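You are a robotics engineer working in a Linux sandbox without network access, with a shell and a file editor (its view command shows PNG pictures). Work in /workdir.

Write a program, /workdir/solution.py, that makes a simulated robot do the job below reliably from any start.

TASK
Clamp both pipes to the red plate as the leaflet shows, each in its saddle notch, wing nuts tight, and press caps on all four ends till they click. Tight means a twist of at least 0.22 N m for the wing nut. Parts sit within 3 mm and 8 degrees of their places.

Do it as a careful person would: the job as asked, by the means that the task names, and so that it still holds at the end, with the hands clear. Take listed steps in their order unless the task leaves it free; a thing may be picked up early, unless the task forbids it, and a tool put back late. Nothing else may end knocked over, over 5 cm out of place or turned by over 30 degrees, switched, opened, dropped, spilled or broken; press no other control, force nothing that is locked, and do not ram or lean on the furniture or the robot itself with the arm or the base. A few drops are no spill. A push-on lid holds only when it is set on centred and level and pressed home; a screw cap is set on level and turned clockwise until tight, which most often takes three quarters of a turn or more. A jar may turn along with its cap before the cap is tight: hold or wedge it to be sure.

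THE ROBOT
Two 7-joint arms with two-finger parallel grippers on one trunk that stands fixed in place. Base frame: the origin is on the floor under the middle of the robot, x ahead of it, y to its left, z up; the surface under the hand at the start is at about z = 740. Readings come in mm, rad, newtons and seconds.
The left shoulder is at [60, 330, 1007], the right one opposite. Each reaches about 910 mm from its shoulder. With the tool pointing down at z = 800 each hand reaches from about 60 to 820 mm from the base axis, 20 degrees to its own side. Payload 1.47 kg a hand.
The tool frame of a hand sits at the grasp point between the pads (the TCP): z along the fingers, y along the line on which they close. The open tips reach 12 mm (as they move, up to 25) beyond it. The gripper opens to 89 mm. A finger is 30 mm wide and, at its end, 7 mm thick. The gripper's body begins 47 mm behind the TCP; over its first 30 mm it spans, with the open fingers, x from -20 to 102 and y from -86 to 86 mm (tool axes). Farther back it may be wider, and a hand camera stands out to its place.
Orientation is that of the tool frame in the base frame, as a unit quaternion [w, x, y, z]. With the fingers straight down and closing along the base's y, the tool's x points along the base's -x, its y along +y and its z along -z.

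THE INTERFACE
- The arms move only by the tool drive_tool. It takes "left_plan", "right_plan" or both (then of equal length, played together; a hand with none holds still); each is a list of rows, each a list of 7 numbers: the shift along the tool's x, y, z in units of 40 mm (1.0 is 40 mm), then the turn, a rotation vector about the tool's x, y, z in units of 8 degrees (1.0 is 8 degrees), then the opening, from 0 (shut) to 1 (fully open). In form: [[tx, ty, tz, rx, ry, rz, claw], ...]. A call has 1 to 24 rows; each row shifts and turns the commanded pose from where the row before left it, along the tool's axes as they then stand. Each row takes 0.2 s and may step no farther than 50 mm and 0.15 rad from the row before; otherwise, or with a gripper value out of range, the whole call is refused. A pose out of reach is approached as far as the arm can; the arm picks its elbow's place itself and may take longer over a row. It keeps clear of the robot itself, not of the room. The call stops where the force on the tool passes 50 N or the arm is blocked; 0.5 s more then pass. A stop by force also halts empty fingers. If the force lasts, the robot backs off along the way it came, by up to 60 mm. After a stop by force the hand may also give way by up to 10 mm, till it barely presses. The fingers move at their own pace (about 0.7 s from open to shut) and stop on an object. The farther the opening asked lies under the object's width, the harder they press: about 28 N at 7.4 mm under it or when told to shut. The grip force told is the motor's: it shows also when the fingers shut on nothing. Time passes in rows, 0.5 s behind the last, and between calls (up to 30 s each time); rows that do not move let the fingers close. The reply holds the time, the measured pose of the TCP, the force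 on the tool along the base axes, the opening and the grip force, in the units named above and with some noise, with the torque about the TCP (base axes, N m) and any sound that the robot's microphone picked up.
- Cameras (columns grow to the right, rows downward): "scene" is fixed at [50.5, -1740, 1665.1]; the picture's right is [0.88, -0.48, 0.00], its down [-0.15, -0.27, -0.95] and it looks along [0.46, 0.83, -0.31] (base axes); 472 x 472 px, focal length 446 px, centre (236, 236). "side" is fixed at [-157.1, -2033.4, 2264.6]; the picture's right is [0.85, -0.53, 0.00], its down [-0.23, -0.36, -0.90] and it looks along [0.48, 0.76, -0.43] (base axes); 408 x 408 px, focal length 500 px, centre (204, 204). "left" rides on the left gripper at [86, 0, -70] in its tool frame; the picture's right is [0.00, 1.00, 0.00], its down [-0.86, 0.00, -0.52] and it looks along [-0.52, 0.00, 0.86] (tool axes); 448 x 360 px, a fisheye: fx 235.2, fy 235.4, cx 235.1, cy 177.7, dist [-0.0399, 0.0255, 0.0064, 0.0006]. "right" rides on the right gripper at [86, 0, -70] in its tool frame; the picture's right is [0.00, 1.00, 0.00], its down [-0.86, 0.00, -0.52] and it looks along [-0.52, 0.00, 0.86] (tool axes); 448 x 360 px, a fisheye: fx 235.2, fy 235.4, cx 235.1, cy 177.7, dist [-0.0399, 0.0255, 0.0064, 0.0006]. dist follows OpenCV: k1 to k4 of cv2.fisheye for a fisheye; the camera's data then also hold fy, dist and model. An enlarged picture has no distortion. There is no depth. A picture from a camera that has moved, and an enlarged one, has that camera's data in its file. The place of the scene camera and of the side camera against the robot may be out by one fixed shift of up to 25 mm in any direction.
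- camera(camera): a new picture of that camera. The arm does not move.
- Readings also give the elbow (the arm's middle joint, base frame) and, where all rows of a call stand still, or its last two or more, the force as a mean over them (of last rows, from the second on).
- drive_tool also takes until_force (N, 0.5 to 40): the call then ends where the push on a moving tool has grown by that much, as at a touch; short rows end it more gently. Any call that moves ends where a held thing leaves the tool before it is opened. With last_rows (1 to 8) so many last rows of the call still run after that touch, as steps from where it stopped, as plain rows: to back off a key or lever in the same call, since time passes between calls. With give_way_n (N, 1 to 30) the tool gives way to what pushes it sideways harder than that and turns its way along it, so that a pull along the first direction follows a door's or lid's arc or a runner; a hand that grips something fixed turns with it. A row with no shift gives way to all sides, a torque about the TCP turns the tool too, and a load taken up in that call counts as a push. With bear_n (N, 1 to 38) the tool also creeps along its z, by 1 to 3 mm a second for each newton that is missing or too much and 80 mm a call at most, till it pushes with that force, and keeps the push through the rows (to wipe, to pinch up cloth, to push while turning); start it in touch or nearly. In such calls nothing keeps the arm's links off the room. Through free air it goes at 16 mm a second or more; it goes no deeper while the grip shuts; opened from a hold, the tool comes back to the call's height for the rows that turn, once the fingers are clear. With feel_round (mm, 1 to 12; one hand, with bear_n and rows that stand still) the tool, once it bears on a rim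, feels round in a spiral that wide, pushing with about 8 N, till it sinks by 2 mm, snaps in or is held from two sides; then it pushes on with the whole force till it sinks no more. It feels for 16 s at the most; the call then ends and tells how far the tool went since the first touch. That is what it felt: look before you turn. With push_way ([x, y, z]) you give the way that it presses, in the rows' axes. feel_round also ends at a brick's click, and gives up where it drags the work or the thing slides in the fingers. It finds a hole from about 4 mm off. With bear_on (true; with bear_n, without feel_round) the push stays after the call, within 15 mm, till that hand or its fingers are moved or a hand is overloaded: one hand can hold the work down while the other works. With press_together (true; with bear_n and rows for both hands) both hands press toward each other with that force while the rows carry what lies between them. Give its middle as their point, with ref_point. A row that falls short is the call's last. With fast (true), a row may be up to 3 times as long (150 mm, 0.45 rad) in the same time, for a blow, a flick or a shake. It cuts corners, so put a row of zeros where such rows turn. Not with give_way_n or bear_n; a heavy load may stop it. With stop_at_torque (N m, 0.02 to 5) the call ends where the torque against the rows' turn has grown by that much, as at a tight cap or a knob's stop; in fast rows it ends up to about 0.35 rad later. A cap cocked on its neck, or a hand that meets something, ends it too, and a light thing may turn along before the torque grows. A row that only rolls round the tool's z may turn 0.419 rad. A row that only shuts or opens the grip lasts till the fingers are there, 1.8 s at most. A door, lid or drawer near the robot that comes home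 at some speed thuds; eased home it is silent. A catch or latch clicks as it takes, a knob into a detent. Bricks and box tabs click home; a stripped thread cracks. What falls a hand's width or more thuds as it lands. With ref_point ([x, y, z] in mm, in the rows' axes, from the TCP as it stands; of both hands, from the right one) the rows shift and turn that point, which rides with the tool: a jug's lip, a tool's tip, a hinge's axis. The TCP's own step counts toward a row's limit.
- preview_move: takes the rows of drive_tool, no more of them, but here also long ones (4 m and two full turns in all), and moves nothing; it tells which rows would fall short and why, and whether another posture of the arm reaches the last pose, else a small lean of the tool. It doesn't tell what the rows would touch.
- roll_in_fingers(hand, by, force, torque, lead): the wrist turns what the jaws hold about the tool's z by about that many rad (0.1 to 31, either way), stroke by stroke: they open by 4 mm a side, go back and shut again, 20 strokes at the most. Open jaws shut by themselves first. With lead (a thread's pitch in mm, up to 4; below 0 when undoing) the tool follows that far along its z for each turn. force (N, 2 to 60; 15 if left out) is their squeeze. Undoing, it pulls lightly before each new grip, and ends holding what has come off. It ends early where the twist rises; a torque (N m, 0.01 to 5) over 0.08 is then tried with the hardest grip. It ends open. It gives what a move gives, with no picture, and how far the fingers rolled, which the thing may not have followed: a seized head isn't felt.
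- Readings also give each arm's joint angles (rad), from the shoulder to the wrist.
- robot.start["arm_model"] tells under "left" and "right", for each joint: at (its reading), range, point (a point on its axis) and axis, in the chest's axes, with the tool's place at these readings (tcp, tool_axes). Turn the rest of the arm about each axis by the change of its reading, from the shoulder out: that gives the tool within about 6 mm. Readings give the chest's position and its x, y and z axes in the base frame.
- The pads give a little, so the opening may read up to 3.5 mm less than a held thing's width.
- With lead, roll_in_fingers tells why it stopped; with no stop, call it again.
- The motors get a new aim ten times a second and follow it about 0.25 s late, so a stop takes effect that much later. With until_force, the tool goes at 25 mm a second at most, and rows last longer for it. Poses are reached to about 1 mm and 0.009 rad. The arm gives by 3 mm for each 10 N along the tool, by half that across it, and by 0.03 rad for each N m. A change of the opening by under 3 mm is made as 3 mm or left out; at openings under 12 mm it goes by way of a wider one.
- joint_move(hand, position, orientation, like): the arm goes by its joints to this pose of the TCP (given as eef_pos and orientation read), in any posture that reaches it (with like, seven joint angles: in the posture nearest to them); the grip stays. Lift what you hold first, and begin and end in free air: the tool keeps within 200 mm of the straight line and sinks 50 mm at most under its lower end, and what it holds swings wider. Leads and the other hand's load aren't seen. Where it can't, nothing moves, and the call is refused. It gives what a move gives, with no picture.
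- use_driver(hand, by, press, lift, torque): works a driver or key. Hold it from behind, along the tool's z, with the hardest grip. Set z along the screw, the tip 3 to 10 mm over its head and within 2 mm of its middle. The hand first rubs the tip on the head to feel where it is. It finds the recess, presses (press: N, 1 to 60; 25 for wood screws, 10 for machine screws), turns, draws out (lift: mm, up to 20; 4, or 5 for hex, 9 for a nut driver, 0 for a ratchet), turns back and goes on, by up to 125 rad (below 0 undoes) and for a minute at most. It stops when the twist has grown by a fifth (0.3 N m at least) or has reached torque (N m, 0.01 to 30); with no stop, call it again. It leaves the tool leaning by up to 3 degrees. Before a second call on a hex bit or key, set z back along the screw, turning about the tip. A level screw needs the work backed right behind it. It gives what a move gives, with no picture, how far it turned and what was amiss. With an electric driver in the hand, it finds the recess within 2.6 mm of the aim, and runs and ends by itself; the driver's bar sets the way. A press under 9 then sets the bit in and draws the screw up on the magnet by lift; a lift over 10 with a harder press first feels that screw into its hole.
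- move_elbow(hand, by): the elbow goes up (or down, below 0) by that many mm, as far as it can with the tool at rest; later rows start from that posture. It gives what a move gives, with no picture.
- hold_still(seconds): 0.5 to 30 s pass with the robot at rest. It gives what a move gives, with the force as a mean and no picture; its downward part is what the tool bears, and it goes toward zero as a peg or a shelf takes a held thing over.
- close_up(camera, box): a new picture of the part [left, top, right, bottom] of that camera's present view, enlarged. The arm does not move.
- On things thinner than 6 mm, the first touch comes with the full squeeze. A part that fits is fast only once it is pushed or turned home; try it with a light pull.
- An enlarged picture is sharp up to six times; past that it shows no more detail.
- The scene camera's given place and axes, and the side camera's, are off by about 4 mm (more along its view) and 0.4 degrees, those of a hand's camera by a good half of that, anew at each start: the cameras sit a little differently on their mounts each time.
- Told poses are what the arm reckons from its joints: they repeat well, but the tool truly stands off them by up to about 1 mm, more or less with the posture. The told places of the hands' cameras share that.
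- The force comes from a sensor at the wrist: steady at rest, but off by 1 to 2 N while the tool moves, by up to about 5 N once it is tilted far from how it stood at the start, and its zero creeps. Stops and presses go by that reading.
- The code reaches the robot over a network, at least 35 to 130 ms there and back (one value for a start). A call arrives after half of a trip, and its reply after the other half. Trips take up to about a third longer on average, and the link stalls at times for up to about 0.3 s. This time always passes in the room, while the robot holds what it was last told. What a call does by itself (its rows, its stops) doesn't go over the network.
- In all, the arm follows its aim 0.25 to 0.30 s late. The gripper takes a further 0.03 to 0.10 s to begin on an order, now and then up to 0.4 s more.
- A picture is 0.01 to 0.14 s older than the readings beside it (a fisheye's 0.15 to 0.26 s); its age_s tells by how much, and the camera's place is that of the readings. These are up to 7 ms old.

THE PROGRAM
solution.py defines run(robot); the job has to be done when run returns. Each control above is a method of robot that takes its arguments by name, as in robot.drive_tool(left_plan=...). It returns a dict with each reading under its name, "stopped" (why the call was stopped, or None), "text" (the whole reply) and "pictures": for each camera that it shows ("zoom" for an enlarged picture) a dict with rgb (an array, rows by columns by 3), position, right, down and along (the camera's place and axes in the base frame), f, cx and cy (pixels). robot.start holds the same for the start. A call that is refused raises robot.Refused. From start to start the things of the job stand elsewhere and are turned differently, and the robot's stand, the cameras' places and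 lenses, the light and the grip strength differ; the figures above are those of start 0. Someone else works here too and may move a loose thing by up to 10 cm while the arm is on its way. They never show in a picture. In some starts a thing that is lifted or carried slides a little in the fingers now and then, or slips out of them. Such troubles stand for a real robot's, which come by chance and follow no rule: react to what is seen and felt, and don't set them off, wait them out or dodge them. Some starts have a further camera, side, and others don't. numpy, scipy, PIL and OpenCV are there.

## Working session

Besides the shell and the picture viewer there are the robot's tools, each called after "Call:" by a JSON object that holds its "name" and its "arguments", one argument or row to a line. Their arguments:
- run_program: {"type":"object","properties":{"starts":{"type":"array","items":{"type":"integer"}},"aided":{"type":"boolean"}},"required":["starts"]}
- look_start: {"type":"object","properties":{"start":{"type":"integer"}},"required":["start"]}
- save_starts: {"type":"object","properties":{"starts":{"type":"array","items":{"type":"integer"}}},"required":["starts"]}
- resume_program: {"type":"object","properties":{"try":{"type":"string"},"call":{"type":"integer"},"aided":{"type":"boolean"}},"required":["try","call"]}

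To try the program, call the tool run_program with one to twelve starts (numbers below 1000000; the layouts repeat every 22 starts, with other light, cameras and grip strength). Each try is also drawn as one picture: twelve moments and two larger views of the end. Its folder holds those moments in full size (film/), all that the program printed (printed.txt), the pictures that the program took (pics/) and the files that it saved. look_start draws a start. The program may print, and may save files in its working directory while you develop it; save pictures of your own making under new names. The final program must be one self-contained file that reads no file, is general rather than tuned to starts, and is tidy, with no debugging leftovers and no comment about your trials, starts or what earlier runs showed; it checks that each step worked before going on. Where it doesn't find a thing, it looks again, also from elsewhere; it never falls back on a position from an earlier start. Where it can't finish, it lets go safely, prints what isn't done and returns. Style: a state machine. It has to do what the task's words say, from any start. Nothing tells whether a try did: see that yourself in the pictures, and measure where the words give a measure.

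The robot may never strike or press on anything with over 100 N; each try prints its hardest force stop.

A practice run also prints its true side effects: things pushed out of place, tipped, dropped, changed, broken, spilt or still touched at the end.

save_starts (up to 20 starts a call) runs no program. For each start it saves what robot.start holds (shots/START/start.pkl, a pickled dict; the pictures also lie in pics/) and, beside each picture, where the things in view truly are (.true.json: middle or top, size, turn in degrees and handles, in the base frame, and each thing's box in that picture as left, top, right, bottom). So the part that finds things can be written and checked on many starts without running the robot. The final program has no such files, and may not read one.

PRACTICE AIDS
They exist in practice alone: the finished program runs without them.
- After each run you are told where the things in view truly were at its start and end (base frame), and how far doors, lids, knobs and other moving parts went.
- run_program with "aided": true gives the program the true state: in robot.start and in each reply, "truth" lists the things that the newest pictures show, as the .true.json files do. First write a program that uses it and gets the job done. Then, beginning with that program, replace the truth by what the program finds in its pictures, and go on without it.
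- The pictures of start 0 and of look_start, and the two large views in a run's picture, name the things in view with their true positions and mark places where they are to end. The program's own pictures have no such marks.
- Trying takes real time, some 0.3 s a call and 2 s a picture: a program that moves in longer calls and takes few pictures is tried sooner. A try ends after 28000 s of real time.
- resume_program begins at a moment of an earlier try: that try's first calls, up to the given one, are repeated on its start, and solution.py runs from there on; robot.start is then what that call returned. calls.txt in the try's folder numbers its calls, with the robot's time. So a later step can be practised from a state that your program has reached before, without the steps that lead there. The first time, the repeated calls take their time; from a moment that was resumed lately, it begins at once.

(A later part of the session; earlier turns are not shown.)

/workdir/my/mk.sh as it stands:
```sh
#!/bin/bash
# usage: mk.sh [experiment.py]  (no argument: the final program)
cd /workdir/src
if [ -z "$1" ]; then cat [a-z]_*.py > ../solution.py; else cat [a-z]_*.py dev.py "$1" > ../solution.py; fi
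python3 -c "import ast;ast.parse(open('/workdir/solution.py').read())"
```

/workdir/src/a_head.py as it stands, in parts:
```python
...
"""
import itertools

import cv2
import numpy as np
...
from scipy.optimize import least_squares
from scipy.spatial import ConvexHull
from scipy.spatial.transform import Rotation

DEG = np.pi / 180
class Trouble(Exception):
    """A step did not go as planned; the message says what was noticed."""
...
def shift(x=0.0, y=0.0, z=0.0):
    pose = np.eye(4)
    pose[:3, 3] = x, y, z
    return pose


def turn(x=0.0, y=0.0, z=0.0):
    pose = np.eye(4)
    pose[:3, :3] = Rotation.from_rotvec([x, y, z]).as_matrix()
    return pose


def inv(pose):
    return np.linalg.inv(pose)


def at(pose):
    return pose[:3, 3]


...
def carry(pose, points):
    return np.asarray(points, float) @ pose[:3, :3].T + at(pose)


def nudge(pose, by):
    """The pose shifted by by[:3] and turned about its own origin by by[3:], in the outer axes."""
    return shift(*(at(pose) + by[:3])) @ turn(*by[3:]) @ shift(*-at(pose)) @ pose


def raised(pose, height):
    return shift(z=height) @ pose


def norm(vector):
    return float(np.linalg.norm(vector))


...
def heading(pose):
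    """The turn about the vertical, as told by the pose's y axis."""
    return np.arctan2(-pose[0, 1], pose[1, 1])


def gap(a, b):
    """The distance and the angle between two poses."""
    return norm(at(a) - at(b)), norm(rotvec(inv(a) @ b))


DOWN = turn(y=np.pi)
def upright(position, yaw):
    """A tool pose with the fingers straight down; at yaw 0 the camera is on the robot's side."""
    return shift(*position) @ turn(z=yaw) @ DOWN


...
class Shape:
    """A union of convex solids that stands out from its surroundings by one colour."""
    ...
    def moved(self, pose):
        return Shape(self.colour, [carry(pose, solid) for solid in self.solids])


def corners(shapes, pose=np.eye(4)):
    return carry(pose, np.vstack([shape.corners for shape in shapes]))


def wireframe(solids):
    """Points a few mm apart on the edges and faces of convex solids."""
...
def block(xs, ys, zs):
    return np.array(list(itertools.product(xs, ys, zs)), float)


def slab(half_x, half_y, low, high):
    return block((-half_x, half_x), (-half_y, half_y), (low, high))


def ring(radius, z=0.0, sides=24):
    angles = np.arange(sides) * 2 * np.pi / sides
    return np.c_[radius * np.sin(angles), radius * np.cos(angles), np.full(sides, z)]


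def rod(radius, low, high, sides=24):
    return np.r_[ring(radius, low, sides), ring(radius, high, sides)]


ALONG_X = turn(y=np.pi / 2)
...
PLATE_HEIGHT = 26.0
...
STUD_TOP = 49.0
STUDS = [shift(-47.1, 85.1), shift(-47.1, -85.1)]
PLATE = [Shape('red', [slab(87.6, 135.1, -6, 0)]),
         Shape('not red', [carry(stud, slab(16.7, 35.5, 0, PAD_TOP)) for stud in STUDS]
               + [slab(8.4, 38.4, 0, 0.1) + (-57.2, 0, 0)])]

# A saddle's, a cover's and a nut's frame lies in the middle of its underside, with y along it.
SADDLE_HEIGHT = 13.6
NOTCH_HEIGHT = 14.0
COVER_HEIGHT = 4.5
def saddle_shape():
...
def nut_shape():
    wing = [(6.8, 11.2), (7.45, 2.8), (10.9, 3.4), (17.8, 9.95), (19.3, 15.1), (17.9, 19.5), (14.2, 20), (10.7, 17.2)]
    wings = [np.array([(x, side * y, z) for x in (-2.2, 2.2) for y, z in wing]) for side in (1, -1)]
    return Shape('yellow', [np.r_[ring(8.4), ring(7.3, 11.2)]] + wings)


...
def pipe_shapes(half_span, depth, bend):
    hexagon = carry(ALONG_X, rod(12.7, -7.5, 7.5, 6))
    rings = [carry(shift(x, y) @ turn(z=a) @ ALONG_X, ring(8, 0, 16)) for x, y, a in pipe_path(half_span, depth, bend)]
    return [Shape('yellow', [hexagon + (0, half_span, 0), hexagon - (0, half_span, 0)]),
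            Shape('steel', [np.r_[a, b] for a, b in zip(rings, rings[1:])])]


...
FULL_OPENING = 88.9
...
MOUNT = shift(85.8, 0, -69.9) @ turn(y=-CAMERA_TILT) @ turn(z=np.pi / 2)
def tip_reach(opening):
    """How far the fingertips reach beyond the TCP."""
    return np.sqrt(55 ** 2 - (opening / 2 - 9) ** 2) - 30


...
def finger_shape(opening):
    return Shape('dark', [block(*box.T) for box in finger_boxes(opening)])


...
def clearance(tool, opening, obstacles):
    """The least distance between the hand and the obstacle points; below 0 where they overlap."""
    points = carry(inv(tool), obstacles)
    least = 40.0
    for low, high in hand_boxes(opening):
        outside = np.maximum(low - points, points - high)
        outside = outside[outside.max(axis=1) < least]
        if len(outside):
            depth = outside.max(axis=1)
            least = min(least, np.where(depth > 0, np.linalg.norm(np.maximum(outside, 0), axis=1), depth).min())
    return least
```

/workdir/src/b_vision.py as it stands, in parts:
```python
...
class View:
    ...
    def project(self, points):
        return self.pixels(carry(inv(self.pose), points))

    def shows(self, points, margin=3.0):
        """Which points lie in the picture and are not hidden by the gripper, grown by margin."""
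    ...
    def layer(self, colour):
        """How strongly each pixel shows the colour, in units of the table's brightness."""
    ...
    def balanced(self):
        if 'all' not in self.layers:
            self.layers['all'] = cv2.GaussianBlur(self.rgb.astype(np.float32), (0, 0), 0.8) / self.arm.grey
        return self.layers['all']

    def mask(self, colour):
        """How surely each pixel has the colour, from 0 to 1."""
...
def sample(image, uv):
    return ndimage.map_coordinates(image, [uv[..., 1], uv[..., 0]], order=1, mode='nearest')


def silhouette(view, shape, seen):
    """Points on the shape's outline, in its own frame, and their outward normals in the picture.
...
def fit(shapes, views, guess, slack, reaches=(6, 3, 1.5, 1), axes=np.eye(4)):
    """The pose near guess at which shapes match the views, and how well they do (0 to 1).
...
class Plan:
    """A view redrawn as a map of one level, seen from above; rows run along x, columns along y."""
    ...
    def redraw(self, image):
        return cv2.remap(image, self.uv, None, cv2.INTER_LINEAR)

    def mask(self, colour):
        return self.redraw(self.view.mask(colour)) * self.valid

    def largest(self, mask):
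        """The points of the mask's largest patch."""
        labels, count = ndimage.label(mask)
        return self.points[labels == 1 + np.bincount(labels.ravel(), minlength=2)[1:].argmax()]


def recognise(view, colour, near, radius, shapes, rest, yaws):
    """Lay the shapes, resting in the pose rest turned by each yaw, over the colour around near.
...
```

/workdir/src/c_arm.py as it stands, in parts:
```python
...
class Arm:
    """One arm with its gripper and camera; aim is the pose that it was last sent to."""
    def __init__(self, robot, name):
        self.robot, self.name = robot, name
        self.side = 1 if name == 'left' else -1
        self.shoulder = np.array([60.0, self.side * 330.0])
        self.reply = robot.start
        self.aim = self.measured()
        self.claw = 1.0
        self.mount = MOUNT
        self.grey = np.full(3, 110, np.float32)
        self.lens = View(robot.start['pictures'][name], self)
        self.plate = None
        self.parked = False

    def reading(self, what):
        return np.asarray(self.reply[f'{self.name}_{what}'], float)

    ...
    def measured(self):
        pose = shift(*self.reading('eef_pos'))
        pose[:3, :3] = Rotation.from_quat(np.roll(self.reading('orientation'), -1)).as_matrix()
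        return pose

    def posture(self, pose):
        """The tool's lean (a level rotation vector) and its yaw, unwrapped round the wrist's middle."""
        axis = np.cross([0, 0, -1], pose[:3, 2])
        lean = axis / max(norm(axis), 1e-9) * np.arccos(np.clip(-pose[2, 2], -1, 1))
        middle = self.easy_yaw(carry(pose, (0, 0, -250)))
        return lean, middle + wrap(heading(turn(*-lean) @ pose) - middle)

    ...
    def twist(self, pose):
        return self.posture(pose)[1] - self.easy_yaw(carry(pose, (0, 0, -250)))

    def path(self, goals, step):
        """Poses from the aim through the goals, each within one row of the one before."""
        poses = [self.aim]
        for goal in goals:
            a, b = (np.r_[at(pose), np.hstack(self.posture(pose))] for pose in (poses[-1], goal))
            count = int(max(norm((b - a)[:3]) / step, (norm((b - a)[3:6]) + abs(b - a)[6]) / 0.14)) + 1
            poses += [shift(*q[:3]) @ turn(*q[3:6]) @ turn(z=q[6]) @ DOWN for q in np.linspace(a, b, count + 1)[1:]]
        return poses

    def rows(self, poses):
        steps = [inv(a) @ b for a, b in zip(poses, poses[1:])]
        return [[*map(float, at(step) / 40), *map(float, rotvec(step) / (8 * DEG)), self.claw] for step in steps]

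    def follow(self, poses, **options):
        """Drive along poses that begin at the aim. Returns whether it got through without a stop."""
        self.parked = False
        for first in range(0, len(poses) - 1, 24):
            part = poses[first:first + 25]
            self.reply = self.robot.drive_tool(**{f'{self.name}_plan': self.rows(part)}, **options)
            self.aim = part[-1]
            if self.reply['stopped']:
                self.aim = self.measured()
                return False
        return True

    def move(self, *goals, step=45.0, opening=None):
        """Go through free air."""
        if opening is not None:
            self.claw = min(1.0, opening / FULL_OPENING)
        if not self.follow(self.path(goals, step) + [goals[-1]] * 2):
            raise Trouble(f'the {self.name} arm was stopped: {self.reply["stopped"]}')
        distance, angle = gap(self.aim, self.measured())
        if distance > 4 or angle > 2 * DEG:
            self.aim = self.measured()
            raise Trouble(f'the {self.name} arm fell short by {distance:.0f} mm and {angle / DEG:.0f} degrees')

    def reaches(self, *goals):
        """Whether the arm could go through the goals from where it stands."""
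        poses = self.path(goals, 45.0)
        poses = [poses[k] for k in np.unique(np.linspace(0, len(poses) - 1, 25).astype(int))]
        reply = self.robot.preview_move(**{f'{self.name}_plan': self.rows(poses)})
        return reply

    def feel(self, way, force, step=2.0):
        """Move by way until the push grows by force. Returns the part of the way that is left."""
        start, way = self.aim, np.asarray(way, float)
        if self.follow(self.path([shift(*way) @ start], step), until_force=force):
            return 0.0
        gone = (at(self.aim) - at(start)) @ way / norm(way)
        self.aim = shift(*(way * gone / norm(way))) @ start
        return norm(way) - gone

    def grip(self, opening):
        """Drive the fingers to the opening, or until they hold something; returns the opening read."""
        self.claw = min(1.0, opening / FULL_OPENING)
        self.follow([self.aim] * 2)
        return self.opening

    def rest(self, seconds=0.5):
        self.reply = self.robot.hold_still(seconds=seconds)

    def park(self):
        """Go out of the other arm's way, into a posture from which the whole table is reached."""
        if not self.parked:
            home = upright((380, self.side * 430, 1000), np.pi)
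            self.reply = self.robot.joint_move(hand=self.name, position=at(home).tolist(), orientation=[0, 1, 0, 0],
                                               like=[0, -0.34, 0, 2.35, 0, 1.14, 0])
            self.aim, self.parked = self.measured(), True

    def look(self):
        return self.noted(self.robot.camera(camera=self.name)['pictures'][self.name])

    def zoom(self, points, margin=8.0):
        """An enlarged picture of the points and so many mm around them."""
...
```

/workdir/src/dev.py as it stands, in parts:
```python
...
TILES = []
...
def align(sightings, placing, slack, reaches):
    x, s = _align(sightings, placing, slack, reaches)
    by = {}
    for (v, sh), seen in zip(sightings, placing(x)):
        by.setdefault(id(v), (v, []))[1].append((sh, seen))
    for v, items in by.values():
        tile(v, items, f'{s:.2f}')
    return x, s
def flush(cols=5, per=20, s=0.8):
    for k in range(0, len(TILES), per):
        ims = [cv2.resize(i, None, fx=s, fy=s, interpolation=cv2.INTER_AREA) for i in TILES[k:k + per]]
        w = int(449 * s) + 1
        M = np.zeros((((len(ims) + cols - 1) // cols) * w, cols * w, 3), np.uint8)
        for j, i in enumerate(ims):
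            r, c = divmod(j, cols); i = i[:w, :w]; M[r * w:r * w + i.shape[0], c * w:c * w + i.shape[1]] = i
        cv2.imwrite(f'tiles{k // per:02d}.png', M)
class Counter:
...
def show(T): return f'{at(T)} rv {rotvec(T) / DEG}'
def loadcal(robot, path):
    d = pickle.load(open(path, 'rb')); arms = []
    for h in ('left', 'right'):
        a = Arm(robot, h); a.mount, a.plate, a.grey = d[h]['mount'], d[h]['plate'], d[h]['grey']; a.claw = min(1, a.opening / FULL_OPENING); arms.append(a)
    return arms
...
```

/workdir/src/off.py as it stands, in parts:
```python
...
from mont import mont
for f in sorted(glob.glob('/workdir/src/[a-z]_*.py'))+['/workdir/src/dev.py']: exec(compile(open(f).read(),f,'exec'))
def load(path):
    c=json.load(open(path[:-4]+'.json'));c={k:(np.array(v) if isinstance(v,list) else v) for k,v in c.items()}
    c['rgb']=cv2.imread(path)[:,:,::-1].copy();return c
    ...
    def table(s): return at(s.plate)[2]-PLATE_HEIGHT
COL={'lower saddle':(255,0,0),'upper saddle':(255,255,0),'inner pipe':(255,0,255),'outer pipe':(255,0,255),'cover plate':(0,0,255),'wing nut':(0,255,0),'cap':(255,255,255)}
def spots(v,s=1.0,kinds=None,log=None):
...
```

View /workdir/my/b.png

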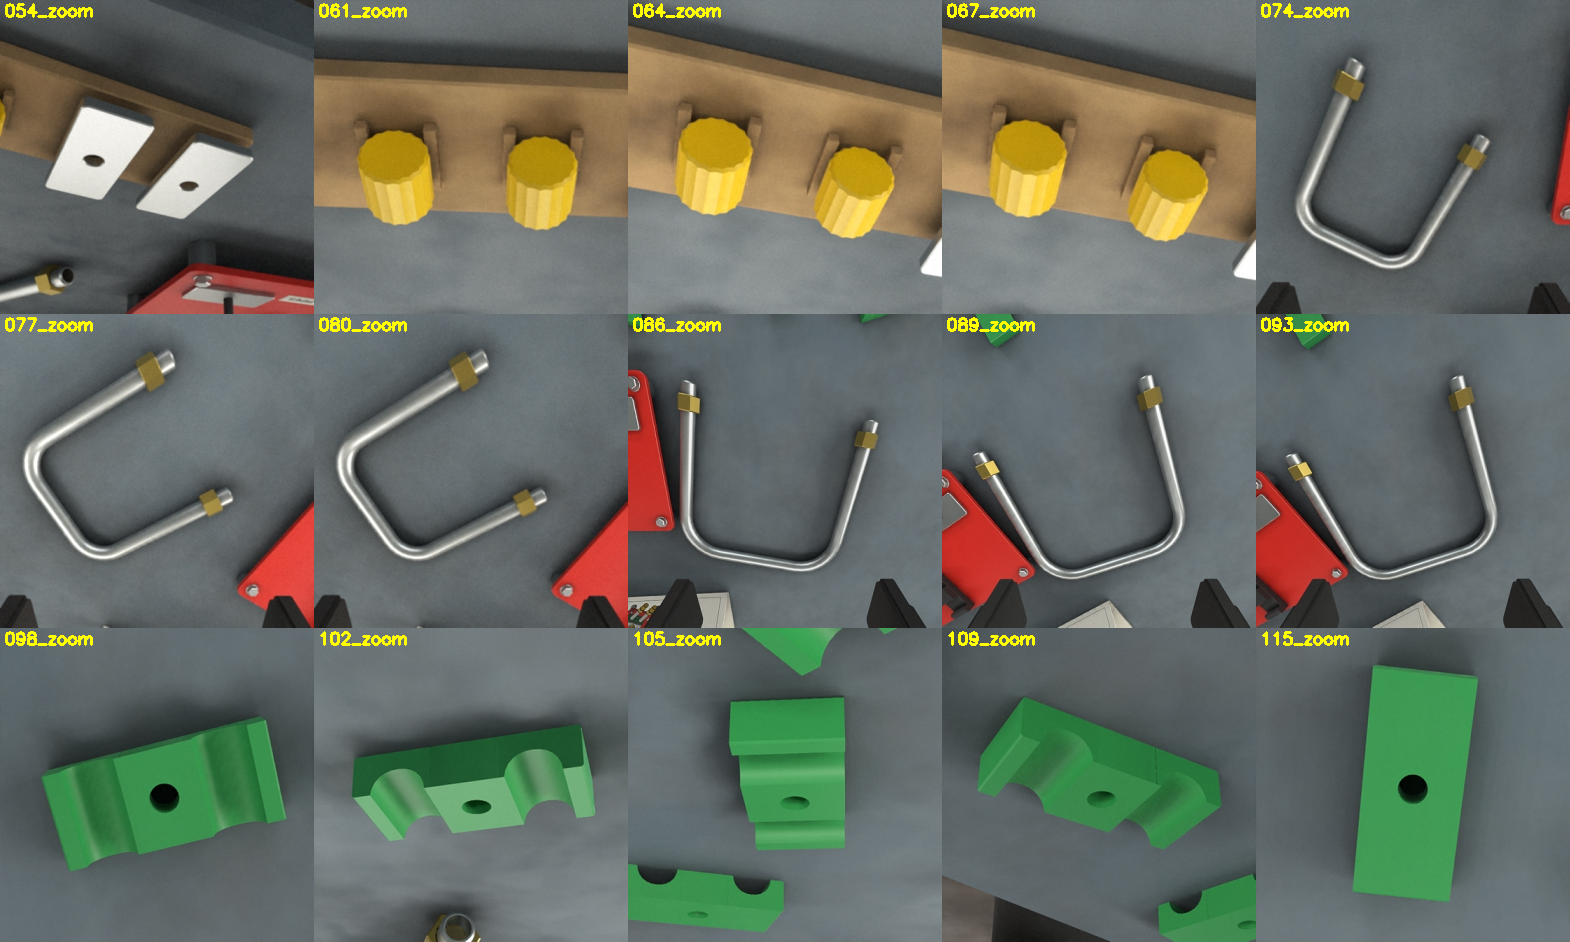

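```bash
cd /workdir/src && python3 - <<'EOF'
import re
s=open('a_head.py').read()
s=s.replace("import itertools\n","import itertools\nfrom collections import namedtuple\n")
s=s.replace("from scipy.spatial import ConvexHull\n","from scipy.spatial import ConvexHull, cKDTree\n")
s=s.replace('''def norm(vector):''','''def at_height(pose, z):
    return raised(pose, z - at(pose)[2])


def norm(vector):''')
s=s.replace('''def ring(radius''','''def grid(xs, ys, z, pitch):
    """Points that cover a level rectangle."""
    return block(*(np.linspace(*span, int(np.ptp(span) / pitch) + 2) for span in (xs, ys)), (z,))


def ring(radius''')
s=s.replace('''
# A saddle's, a cover's''','''PLATE_CLOUD = np.r_[grid((-87.6, 87.6), (-135.1, 135.1), 0, 6), wireframe(
    [solid for shape in PLATE for solid in shape.solids]
    + [carry(stud, rod(4, 0, STUD_TOP, 8)) for stud in STUDS]
    + [block(xs, (-15, 15), (0, 19)) for xs in ((4, 14), (32, 54), (72, 84))]
    + [rod(9, -PLATE_HEIGHT, 7, 8) + corner for corner in block((-73, 73), (-121, 121), (0,))])]

# A saddle's, a cover's''')
s=s.replace('''    points = carry(inv(tool), obstacles)
    least = 40.0
''','''    points, least = carry(inv(tool), obstacles), 20.0
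    points = points[(np.abs(points - (25, 0, -135)) < (110, 110, 185)).all(axis=1)]
''')
s+='''

Grip = namedtuple('Grip', 'tool width cost')


def grasp(point, yaw, width, depth, offset=0.0, lean=0.0, cost=0.0):
    """A grip on a point, with the fingertips that deep below it.

    The point lies offset toward the camera from the pads' middle, and a lean lifts the camera.
    """
    x = offset - 13 * np.sin(lean)
    z = tip_reach(width) - (depth - (x + 15 * np.sign(lean)) * np.sin(lean)) / np.cos(lean)
    tool = upright(point, yaw) @ turn(y=lean) @ shift(-x, 0, -z)
    return Grip(tool, width, cost + abs(lean) / (8 * DEG))
'''
open('a_head.py','w').write(s)

s=open('c_arm.py').read()
s=s.replace('''        self.parked = False

    def reading''','''        self.parked = False
        self.partner = None     # the other arm, while it holds the same part and follows every move

    def reading''')
s=s.replace('''    def path(self''','''    def strain(self, pose):
        """How near the pose lies to the limits of the arm's reach and the wrist's travel; 1 is at a limit."""
        wrist = carry(pose, (0, 0, -250))
        reach = norm(wrist - (*self.shoulder, 1007))
        return max((reach - 595) / 100, (330 - reach) / 100, (abs(self.twist(pose)) / DEG - 90) / 60, 0)

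    def path(self''')
a=s.index("    def follow(");b=s.index("    def feel(")
s=s[:a]+'''    def follow(self, poses, **options):
        """Drive along poses that begin at the aim. Returns whether it got through without a stop."""
        paths = {self: poses}
        if self.partner:
            paths[self.partner] = [pose @ inv(self.aim) @ self.partner.aim for pose in poses]
        for first in range(0, len(poses) - 1, 24):
            legs = {arm: path[first:first + 25] for arm, path in paths.items()}
            reply = self.robot.drive_tool(**{f'{arm.name}_plan': arm.rows(leg) for arm, leg in legs.items()}, **options)
            for arm, leg in legs.items():
                arm.reply, arm.parked = reply, False
                arm.aim = arm.measured() if reply['stopped'] else leg[-1]
            if reply['stopped']:
                return False
        return True

    def move(self, *goals, step=45.0, opening=None):
        """Go through free air."""
        if opening is not None:
            self.claw = min(1.0, opening / FULL_OPENING)
        if not self.follow(self.path(goals, step) + [goals[-1]] * 2):
            raise Trouble(f'the {self.name} arm was stopped: {self.reply["stopped"]}')
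        for arm in filter(None, (self, self.partner)):
            distance, angle = gap(arm.aim, arm.measured())
            if distance > 4 or angle > 2 * DEG:
                arm.aim = arm.measured()
                raise Trouble(f'the {arm.name} arm fell short by {distance:.0f} mm and {angle / DEG:.0f} degrees')

    def reaches(self, *goals):
        """Whether the arm could go through the goals from where it stands."""
        reply = self.robot.preview_move(**{f'{self.name}_plan': self.rows([self.aim] + [
            pose for start, goal in zip((self.aim, *goals), goals) for pose in self.between(start, goal, 3)])})
        return f'{self.name} hand would fall short' not in reply

'''+s[b:]
a=s.index("    def path(");b=s.index("    def rows(")
s=s[:a]+'''    def figures(self, pose):
        return np.r_[at(pose), np.hstack(self.posture(pose))]

    def between(self, start, goal, count):
        """So many poses that lead evenly from start to goal, the way round that the wrist can go."""
        return [shift(*q[:3]) @ turn(*q[3:6]) @ turn(z=q[6]) @ DOWN
                for q in np.linspace(self.figures(start), self.figures(goal), count + 1)[1:]]

    def path(self, goals, step):
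        """Poses from the aim through the goals, each within one row of the one before."""
        poses = [self.aim]
        for goal in goals:
            way = self.figures(goal) - self.figures(poses[-1])
            swing = (norm(way[3:6]) + abs(way[6])) / (0.05 if self.partner else 0.14)
            poses += self.between(poses[-1], goal, int(max(norm(way[:3]) / step, swing)) + 1)
        return poses

'''+s[b:]
a=s.index("    def park(");b=s.index("    def look(")
s=s[:a]+'''    def holds(self, width):
        """Whether the fingers press on something that wide."""
        return self.reading('grasp_force') > 6 and -4 < self.opening - width < 2.5

    def unwind(self):
        """Go home by the joints, into a posture from which the whole table is reached."""
        self.reply = self.robot.joint_move(hand=self.name, position=at(self.home).tolist(), orientation=[0, 1, 0, 0],
                                           like=[0, -0.34, 0, 2.35, 0, 1.14, 0])
        self.aim, self.parked = self.measured(), True

'''+s[b:]
s=s.replace('''        self.reply = robot.start
''','''        self.home = upright((380, self.side * 430, 1000), np.pi)
        self.reply = robot.start
''')
open('c_arm.py','w').write(s)
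EOF
cat > d_kinds.py <<'EOF'


# ---------------------------------------------------------------- the kinds of parts

def over_plate(plate, point, margin=0.0):
    return bool((np.abs(carry(inv(plate), point)[:2]) < np.array([87.6, 135.1]) + margin).all())


def patches(plan, mask, area):
    """The middles of the mask's patches of about that area; a patch of two or three times as much is split."""
    labels, count = ndimage.label(mask > 0.5)
    shares = np.bincount(labels.ravel(), minlength=count + 1) * plan.cell ** 2 / area
    middles = []
    for label in 1 + np.flatnonzero((shares[1:] > 0.3) & (shares[1:] < 3.5)):
        points = plan.points[labels == label]
        along = points @ np.linalg.eigh(np.cov(points.T))[1][:, -1]
        pieces = np.array_split(points[along.argsort()], max(1, int(shares[label] + 0.25)))
        middles += [piece.mean(axis=0) for piece in pieces]
    return middles


def along_sight(view, point, level):
    """Where the view's line of sight through the point meets the level."""
    eye = at(view.pose)
    return eye + (point - eye) * (level - eye[2]) / (point[2] - eye[2])


def bearing(vector):
    return np.arctan2(vector[1], vector[0])


class Kind:
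    """What a kind of part looks like, how it comes to rest and where it can be gripped."""

    name = ''
    shapes = []
    colour = ''
    area = 0.0
    rests = [(np.eye(4), np.pi)]    # poses on a level surface, each with the turn after which it looks the same
    least_score = 0.6
    view_height = 170.0

    def __init__(self):
        self.cloud = wireframe([solid for shape in self.shapes for solid in shape.solids])
        self.marks = self.shapes    # the shapes whose outline is sharp against the table

    def ground(self, view, point):
        """The point of the plate or the table on which a thing seen at the point would lie."""
        plate, table = view.arm.plate, view.arm.table
        level = at(plate)[2] if over_plate(plate, along_sight(view, point, at(plate)[2] + 8)) else table
        return along_sight(view, point, level + 8) - (0, 0, 8)

    def spot(self, plan):
        """Rough poses of such parts in the plan, each with a score."""
        found = []
        for middle in patches(plan, plan.mask(self.colour), self.area):
            ground = self.ground(plan.view, middle)
            found.append(max((recognise(plan.view, self.colour, ground, 14, self.shapes, raised(rest, ground[2]),
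                                        np.arange(0, period, 10 * DEG)) for rest, period in self.rests),
                             key=lambda entry: entry[0]))
        return [(score, pose) for score, pose in found if score > self.least_score]

    def seats(self, place, pose):
        """The poses at the place that a part which now lies in that pose can be brought to."""
        return [place, place @ turn(z=np.pi)]


class Saddle(Kind):
    colour = 'green'
    area = 2500.0

    def __init__(self, name, notches_up):
        self.name, self.notches_up = name, notches_up
        self.shapes = [saddle_shape().moved(np.eye(4) if notches_up else shift(z=SADDLE_HEIGHT) @ turn(y=np.pi))]
        super().__init__()

    def stripes(self, view, pose):
        """How unevenly the top is lit along its length: notches show as stripes."""
        along = np.linspace(-28, 28, 57)
        lines = [carry(pose, np.c_[np.full(57, x), along, np.full(57, 12.0)]) for x in (-8, 8)]
        light = np.mean([sample(view.layer('light'), view.project(line)) for line in lines], axis=0)
        return np.std(light - np.polyval(np.polyfit(along, light, 2), along)) / light.mean()

    def spot(self, plan):
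        return [(score, pose) for score, pose in super().spot(plan)
                if (self.stripes(plan.view, pose) > 0.027) == self.notches_up]

    def grips(self, pose):
        top, yaw = carry(pose, (0, 0, SADDLE_HEIGHT)), heading(pose)
        ends = [grasp(top, yaw + flip, 67.7, 11, offset, cost=abs(offset) / 5)
                for flip in (0, np.pi) for offset in (0, -9, 9)]
        return ends + [grasp(top, yaw + flip, 30.2, 11 if self.notches_up else 5.5, offset, cost=1 + abs(offset) / 5)
                       for flip in (-np.pi / 2, np.pi / 2) for offset in (0, -10, 10, -20, 20)]


class Nut(Kind):
    name = 'wing nut'
    shapes = [nut_shape()]
    colour = 'yellow'
    area = 420.0
    rests = [(shift(z=7.8) @ turn(y=93 * DEG) @ shift(z=-10), 2 * np.pi), (np.eye(4), np.pi)]
    least_score = 0.45

    @staticmethod
    def stands(pose):
        return pose[2, 2] > 0.8

    def grips(self, pose):
        if self.stands(pose):
            return [grasp(carry(pose, (0, 0, 20)), heading(pose) + flip, 4.4, 7) for flip in (0, np.pi)]
        wings, yaw = carry(pose, (0, 0, 15.1)), bearing(pose[:3, 2]) + np.pi
        tips = [grasp(wings, yaw + flip, 38.6, 5.3, offset, cost=abs(offset + 5) / 5)
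                for flip in (0, np.pi) for offset in (-5, -10, 3, 10)]
        return tips + [grasp(carry(pose, (0, 0, 10)), yaw + flip, 20, 5.5, offset, cost=3 + abs(offset) / 5)
                       for flip in (-np.pi / 2, np.pi / 2) for offset in (0, -9, 9)]

    def seats(self, place, pose):
        return [place @ turn(z=yaw * DEG) for yaw in range(0, 360, 45)] if self.stands(pose) else []


class Cap(Kind):
    """Its frame lies in its middle, with x toward the open end."""

    name = 'cap'
    shapes = [Shape('yellow', [carry(ALONG_X, rod(10.5, -10, 10))])]
    colour = 'cap'
    area = 480.0
    rests = [(shift(z=17), np.pi)]

    def grips(self, pose):
        return [grasp(at(pose), heading(pose) + flip, 21, 4.5, offset) for flip, offset in ((0, -11), (np.pi, 11))]

    def seats(self, place, pose):
        return [place]


class Cover(Kind):
    name = 'cover plate'
    shapes = [Shape('any', [slab(15, 34.3, 0, COVER_HEIGHT)])]

    def spot(self, plan):
        """Steel may look like the table, so a cover is found by its dark hole and its straight edges."""
        view = plan.view
        light = np.log(plan.redraw(view.layer('light')) + 0.02)
        hole = cv2.GaussianBlur(light, (0, 0), 7 / plan.cell) - cv2.GaussianBlur(light, (0, 0), 2 / plan.cell)
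        peaks = (hole == ndimage.maximum_filter(hole, 9)) & (hole > 0.15) & plan.valid
        coloured = np.maximum.reduce([view.mask(colour) for colour in ('red', 'green', 'yellow')])
        found = []
        for point in plan.points[peaks]:
            wood = sample(view.mask('yellow'), view.project(point + ring(24))).mean() > 0.15
            top = along_sight(view, point, view.arm.table + 18 if wood else self.ground(view, point)[2] + COVER_HEIGHT)
            rim = view.project(top + ring(10))
            shade = sample(view.layer('light'), np.r_[view.project([top]), rim])
            if sample(coloured, rim).mean() < 0.15 and shade[0] < 0.8 * shade[1:].min():
                poses = [shift(*top) @ turn(z=yaw) @ shift(z=-COVER_HEIGHT) for yaw in np.arange(0, 180, 3) * DEG]
                found.append(max(((self.edged(view, pose), pose) for pose in poses), key=lambda entry: entry[0]))
        return [(score, pose) for score, pose in found if score > self.least_score]

    def edged(self, view, pose):
        """How clearly the picture changes across the edges of a cover in that pose."""
        points = [(x, y, COVER_HEIGHT) for x in (-15, 15) for y in np.linspace(-30, 30, 11)]
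        points += [(x, y, COVER_HEIGHT) for y in (-34.3, 34.3) for x in np.linspace(-11, 11, 4)]
        outward = np.array(points) * (np.abs(points) >= (15, 34, np.inf)) / (15, 34.3, 1)
        shades = np.array([[sample(channel, view.project(carry(pose, points + outward * offset)))
                            for channel in cv2.split(view.balanced())] for offset in (-3, -1, 1, 3)])
        return float(np.minimum(np.abs(shades[1:] - shades[0]).mean(axis=1).max(axis=0) / 0.25, 1).mean())

    def grips(self, pose):
        top = carry(pose, (0, 0, COVER_HEIGHT))
        return [grasp(top, heading(pose) + quarters * np.pi / 2, 30 if quarters % 2 else 68.6, depth,
                      cost=quarters % 2 + 2 * (6 - depth)) for quarters in range(4) for depth in (6, 3.7)]


class Pipe(Kind):
    view_height = 270.0

    def __init__(self, name, half_span, depth, bend, holds):
        self.name, self.half_span, self.depth, self.holds = name, half_span, depth, holds
        self.shapes = pipe_shapes(half_span, depth, bend)
        super().__init__()
        self.marks = self.shapes[:1]

    def hexagons(self, pose):
        return carry(pose, [(0, self.half_span, 0), (0, -self.half_span, 0)])

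    def spot(self, plan):
        """A pipe is a pair of brass hexagons, the right way apart, with a shiny leg behind each."""
        view = plan.view
        brass = [along_sight(view, point, view.arm.table + 13) for point in patches(plan, plan.mask('yellow'), 450)]
        found = []
        for a, b in itertools.permutations(brass, 2):
            if abs(norm(b - a) - 2 * self.half_span) < 7:
                pose = (shift(*(a + b)[:2] / 2, view.arm.table + 11) @ turn(z=bearing(b - a) - np.pi / 2)
                        @ turn(y=3 / self.depth))
                found.append((min(self.shiny(view, pose, side) for side in (-1, 1)), pose))
        return [(score, pose) for score, pose in found if score > self.least_score]

    def shiny(self, view, pose, side):
        """The share of a leg that shows brighter than what lies beside it."""
        across = np.arange(-16, 17, 2.0)
        points = carry(pose, [(x, side * self.half_span + y, 0) for x in np.linspace(15, 100, 10) for y in across])
        shade = sample(view.layer('steel'), view.project(points)).reshape(10, -1)
        seen = view.shows(points).reshape(10, -1).all(axis=1)
        shines = shade[:, 3:-3].max(axis=1) > 1.25 * np.maximum(shade[:, 0], shade[:, -1])
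        return shines[seen].sum() / max(seen.sum(), 4)

    def grips(self, pose, sides=(1, -1)):
        return [grasp(carry(pose, (x, side * self.half_span, 0)), heading(pose) + np.pi, 16, 7, lean=lean * DEG, cost=cost)
                for side in sides for cost, x in enumerate(self.holds) for lean in (0, 15, 30)]

    def seats(self, place, pose):
        return [place]


LOWER, UPPER = Saddle('lower saddle', True), Saddle('upper saddle', False)
INNER, OUTER = Pipe('inner pipe', 65, 140, 30, (104,)), Pipe('outer pipe', 105, 180.6, 48, (110, 32))
COVER, NUT, CAP = Cover(), Nut(), Cap()
KINDS = (INNER, OUTER, LOWER, UPPER, COVER, CAP, NUT)


class Part:
    """A part in a pose; view is the picture from close above that the pose was measured in."""

    def __init__(self, kind, pose):
        self.kind, self.pose, self.view = kind, pose, None

    @property
    def cloud(self):
        return carry(self.pose, self.kind.cloud)
EOF
rm e_job.py
cat > e_bench.py <<'EOF'


# ---------------------------------------------------------------- the bench

TABLE_TINT = (0.9, 1.0, 1.06)
TRAVEL_HEIGHT = 125.0
LEAFLET_CLOUD = grid((0, 150), (-212, 212), 0, 6) @ [[1, 0, 260 / 150], [0, 1, 0], [0, 0, 1]]


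def find_plate(view):
    """A rough pose of the plate from the red patch in the view; its size tells its height."""
    level = 766.0
    for _ in range(2):
        plan = Plan(view, level, (350, -350), (850, 350), 2.0)
        patch = plan.largest(plan.mask('red') > 0.5)[:, :2].astype(np.float32)
        if len(patch) < 5000:
            return None
        middle, sides, angle = cv2.minAreaRect(patch)
        scale = 270.2 / max(sides)
        eye = at(view.pose)
        centre = eye + (np.r_[middle, level] - eye) * scale
        level = centre[2]
    if abs(min(sides) * scale - 177) > 10:
        return None
    return shift(*centre) @ turn(z=(angle * DEG + np.pi / 4) % (np.pi / 2) - np.pi / 4)


def find_leaflet(view):
    """The pose of the middle of the leaflet's foot: the long front edge of the white patch behind the plate."""
    x, y = at(view.arm.plate)[:2]
    plan = Plan(view, view.arm.table, (x + 60, y - 450), (x + 330, y + 450), 3.0)
    paper = plan.largest(ndimage.binary_opening(plan.mask('steel') > 0.5, np.ones((5, 5))))
    if len(paper) < 1500:
        return None
    outline = cv2.approxPolyDP(cv2.convexHull(paper[:, :2].astype(np.float32)), 6, True)[:, 0]
    a, b = max(zip(outline, np.roll(outline, -1, axis=0)),
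               key=lambda edge: edge[0][1] - edge[1][1] - abs(edge[0][0] - edge[1][0]))
    if abs(norm(a - b) - 420) > 40:
        return None
    return shift(*(a + b) / 2, view.arm.table) @ turn(z=bearing(a - b) - np.pi / 2)


def calibrate(arm, plate):
    """Measure the plate and the camera's true seat on the hand, from pictures of the plate and the fingers."""
    views = []
    for x, yaw in ((-20, 90), (-10, 0), (-30, -90), (-20, -170)):
        arm.move(upright(carry(plate, (x, 0, 175)), np.pi + arm.side * yaw * DEG))
        views.append(arm.zoom(corners(PLATE, plate)))
    plate, _ = fit(PLATE, views[:1], plate, (10, 10, 10, 1e-6, 1e-6, 0.05), (12, 6, 3))
    arm.move(upright(carry(plate, (-60, arm.side * 330, 175)), np.pi))
    sightings = list(itertools.product(views, PLATE))
    for opening in (60, 25):
        arm.grip(opening)
        arm.rest()
        fingers = finger_shape(arm.opening)
        sightings.append((arm.zoom(carry(arm.aim, fingers.corners[fingers.corners[:, 2] > -5]), 12), fingers))

    def unpack(x):
        return MOUNT @ shift(*x[:3]) @ turn(*x[3:6]), nudge(plate, np.r_[x[6:9], 0, 0, x[9]])

    def placing(x):
        mount, pose = unpack(x)
        return [inv(mount) if shape.colour == 'dark' else inv(view.tool @ mount) @ pose for view, shape in sightings]

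    x, support = align(sightings, placing, (4, 4, 6, 0.01, 0.01, 0.01, 10, 10, 10, 0.03), (8, 5, 3, 2, 1.2, 1))
    if support < 0.45:
        raise Trouble('the pictures of the plate and the fingers do not agree')
    arm.mount, arm.plate = unpack(x)


def off_sight(view, point, others):
    """How near the line of sight through the point passes to the nearest of the others."""
    eye = at(view.pose)
    return np.linalg.norm(np.cross(others - eye, (point - eye) / norm(point - eye)), axis=1).min()


class Bench:
    """What is known to lie on the table, and the ways over it."""

    def __init__(self, robot):
        self.arms = self.left, self.right = Arm(robot, 'left'), Arm(robot, 'right')
        self.leaflet = None
        self.rack = np.zeros((0, 3))
        self.loose = []
        self.mounted = []

    @property
    def plate(self):
        return self.left.plate

    @property
    def table(self):
        return self.left.table

    def assembly(self):
        return np.vstack([carry(self.plate, PLATE_CLOUD), self.leaflet] + [part.cloud for part in self.mounted])

    def obstacles(self, besides=None):
        return np.vstack([self.assembly(), self.rack] + [part.cloud for part in self.loose if part is not besides])

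    def parts(self, kind):
        return [part for part in self.loose if part.kind is kind]

    def acquaint(self, arm):
        """Let the arm find the plate and calibrate its camera."""
        for x, y, z in ((560, 40, 1040), (620, -40, 1100), (520, 0, 1120)):
            arm.move(upright((x, arm.side * y, z), np.pi), opening=FULL_OPENING)
            view = arm.look()
            plan = Plan(view, 740, (400, -300), (700, 300), 4.0)
            arm.grey = np.float32(np.median(plan.redraw(view.rgb)[plan.valid & (plan.mask('red') < 0.1)], axis=0) / TABLE_TINT)
            view.layers.clear()
            plate = find_plate(view)
            if plate is not None:
                return calibrate(arm, plate)
        raise Trouble('the plate was not found')

    def locate_leaflet(self, arm):
        for x, y in ((-30, 0), (-60, 80), (0, -80)):
            arm.move(upright(carry(arm.plate, (x, y, 310)), np.pi - arm.side * 170 * DEG), opening=FULL_OPENING)
            foot = find_leaflet(arm.look())
            if foot is not None:
                self.leaflet = carry(foot, LEAFLET_CLOUD)
                return
        raise Trouble('the leaflet was not found')

    def travel(self, arm, goal, load=None, opening=None):
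        """Take the hand, and the points of its load, to the goal: over all parts and round the leaflet."""
        height = max(self.table + TRAVEL_HEIGHT, min(at(arm.aim)[2], at(goal)[2]))
        up, over = (at_height(pose, max(height, at(pose)[2])) for pose in (arm.aim, goal))
        poses, paper = arm.between(up, over, 12), cKDTree(self.leaflet)
        near = any(clearance(pose, FULL_OPENING, self.leaflet) < 12
                   or load is not None and paper.query(carry(pose, load))[0].min() < 15 for pose in poses)
        front = self.leaflet[:, 0].min() - 90
        detour = [shift(x=min(0, front - at(pose)[0])) @ pose for pose in (up, over)] if near else []
        arm.move(up, *detour, over, goal, step=45 if load is None else 30, opening=opening)

    def park(self, arm):
        if not arm.parked:
            self.travel(arm, arm.home)
            arm.unwind()

    def call(self, arm):
        """Make room for the arm."""
        self.park(self.right if arm is self.left else self.left)

    def overlook(self, arm, point, height):
        """Bring the camera to that height over the point, with the hand on the robot's side of it."""
        self.call(arm)
        goal = upright((point[0] - 86, point[1], self.table + height - 70), np.pi)
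        while arm.strain(goal) > 0.8 and at(goal)[0] > 330 or clearance(goal, FULL_OPENING, self.leaflet) < 15:
            goal = shift(-10, 4 * arm.side) @ goal
        self.travel(arm, goal, opening=FULL_OPENING)
        return arm.look()

    def survey(self, turn_number):
        """Look the whole table over; each turn does so from other places."""
        x, y = at(self.plate)[:2] + ((0, 0), (-40, 50), (30, -50))[turn_number % 3]
        for arm in sorted(self.arms, key=lambda arm: arm.parked):
            for ahead, aside in ((140, 130), (-40, 110), (-40, 370), (140, 370)):
                self.notice(self.overlook(arm, (x + ahead, y + arm.side * aside), 335))
        if not len(self.rack):
            self.rack = np.vstack([self.rack] + [carry(at_height(part.pose, self.table), grid((-31, 31), (-31, 31), 6.5, 5))
                                                 for part in self.parts(CAP) + self.parts(COVER)])

    def notice(self, view):
        """Bring the list of loose parts up to date with a picture."""
        eye = at(view.pose)
        reach = 1.3 * (eye[2] - self.table)
        plan = Plan(view, self.table + 10, np.maximum(eye[:2] - reach, (230, -720)), eye[:2] + (reach / 3, reach), 1.5)

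        def plain(part):
            points = corners(part.kind.marks, part.pose)
            sight = eye - points.mean(axis=0)
            return view.shows(points, 8).all() and norm(sight[:2]) < 0.8 * sight[2]

        self.loose = [part for part in self.loose if not plain(part) or part.kind in (INNER, OUTER)
                      and not view.shows(carry(part.pose, grid((0, 70), (-part.kind.half_span - 16, part.kind.half_span + 16), 0, 40))).all()]
        paper = self.leaflet[::3]
        fixtures = [carry(self.plate @ stud, block((0,), (0,), range(0, 50, 7))) for stud in STUDS]
        for kind in KINDS:
            taken = np.vstack(fixtures + [at(part.pose) for part in self.mounted] + [
                part.kind.hexagons(part.pose) for part in self.loose + self.mounted if part.kind in (INNER, OUTER)])
            if kind is NUT:
                self.loose = [part for part in self.loose
                              if part.kind is not NUT or np.linalg.norm(taken - at(part.pose), axis=1).min() > 22]
            for _, pose in sorted(kind.spot(plan), key=lambda entry: -entry[0]):
                middle = corners(kind.marks, pose).mean(axis=0)
                known = any(type(part.kind) is type(kind) and norm(at(part.pose) - at(pose)) < 20
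                            or part.kind is CAP and norm(at(part.pose) - middle) < 15 for part in self.loose)
                if not known and off_sight(view, middle, taken) > 15 and off_sight(view, middle, paper) > 12:
                    if kind in (INNER, OUTER):
                        self.loose = [part for part in self.loose if part.kind is not kind]
                    self.loose.append(Part(kind, pose))
EOF
python3 - <<'EOF'
s=open('/workdir/src/dev.py').read()
a=s.index('def loadcal');s=s[:a]
s+='''
import io
def _classes(): return {k: v for k, v in globals().items() if isinstance(v, (type, Kind)) and getattr(v, '__module__', None) == Trouble.__module__}
def dump(obj, path, robot):
    names = {id(v): k for k, v in _classes().items()}; names[id(robot)] = 'robot'
    memo = {}; table = []
    def enc(o):
        if id(o) in names: return ('@g', names[id(o)])
        if isinstance(o, tuple) and hasattr(o, '_fields'): return ('@n', type(o).__name__, [enc(v) for v in o])
        if isinstance(o, (list, tuple, set)): return ('@l', type(o).__name__, [enc(v) for v in o])
        if isinstance(o, dict): return ('@d', [(enc(k), enc(v)) for k, v in o.items() if k != 'pictures'])
        if id(type(o)) in names:
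            if id(o) not in memo:
                memo[id(o)] = len(table); table.append(None)
                table[memo[id(o)]] = (type(o).__name__, {k: enc({} if k == 'layers' else v) for k, v in o.__dict__.items()})
            return ('@o', memo[id(o)])
        return ('@v', o)
    root = enc(obj); pickle.dump((root, table), open(path, 'wb'))
def restore(path, robot):
    root, table = pickle.load(open(path, 'rb')); G = globals(); objs = [object.__new__(G[n]) for n, _ in table]
    def dec(e):
        if e[0] == '@g': return robot if e[1] == 'robot' else G[e[1]]
        if e[0] == '@n': return G[e[1]](*[dec(v) for v in e[2]])
        if e[0] == '@l': return {'list': list, 'tuple': tuple, 'set': set}[e[1]](dec(v) for v in e[2])
        if e[0] == '@d': return {dec(k): dec(v) for k, v in e[1]}
        if e[0] == '@o': return objs[e[1]]
        return e[1]
    for o, (_, d) in zip(objs, table): o.__dict__.update({k: dec(v) for k, v in d.items()})
    return dec(root)
COL = {'lower saddle': (255, 0, 0), 'upper saddle': (255, 255, 0), 'inner pipe': (255, 0, 255), 'outer pipe': (255, 0, 255), 'cover plate': (0, 0, 255), 'wing nut': (0, 255, 0), 'cap': (255, 255, 255)}
def drawn(bench, v):
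    im = np.ascontiguousarray(v.rgb[:, :, ::-1])
    for part in bench.loose:
        for sh in part.kind.shapes:
            p, n = silhouette(v, sh, inv(v.pose) @ part.pose)
            for q in v.project(carry(part.pose, p)): cv2.circle(im, tuple(np.round(q).astype(int)), 1, COL[part.kind.name], -1)
    for q in v.project(bench.leaflet[::7]): cv2.circle(im, tuple(np.round(q).astype(int)), 0, (0, 128, 255), -1)
    return im
'''
open('/workdir/src/dev.py','w').write(s)
s=open('/workdir/src/off.py').read()
s=s[:s.index("COL=")]
open('/workdir/src/off.py','w').write(s)
EOF
cat > x4.py <<'EOF'
def run(robot):
    robot = Counter(robot)
    try:
        b = Bench(robot)
        b.right.unwind(); b.left.unwind()
        b.acquaint(b.left); b.left.move(b.left.home); b.left.unwind()
        b.acquaint(b.right); b.locate_leaflet(b.right)
        TILES.clear()
        print('plate', show(b.left.plate), show(b.right.plate), 'leaflet', b.leaflet[0], b.leaflet[71])
        views = []
        notice = b.notice
        def noting(v): notice(v); views.append(v)
        b.notice = noting
        b.survey(0); del b.notice
        for v in views: TILES.append(drawn(b, v))
        print({k.name: len(b.parts(k)) for k in KINDS}, robot.n)
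        dump((b, views), 'bench.pkl', robot)
    finally:
        flush(4, 8, 1.0)
EOF
bash ../my/mk.sh x4.py
```

```text
(no output)
```

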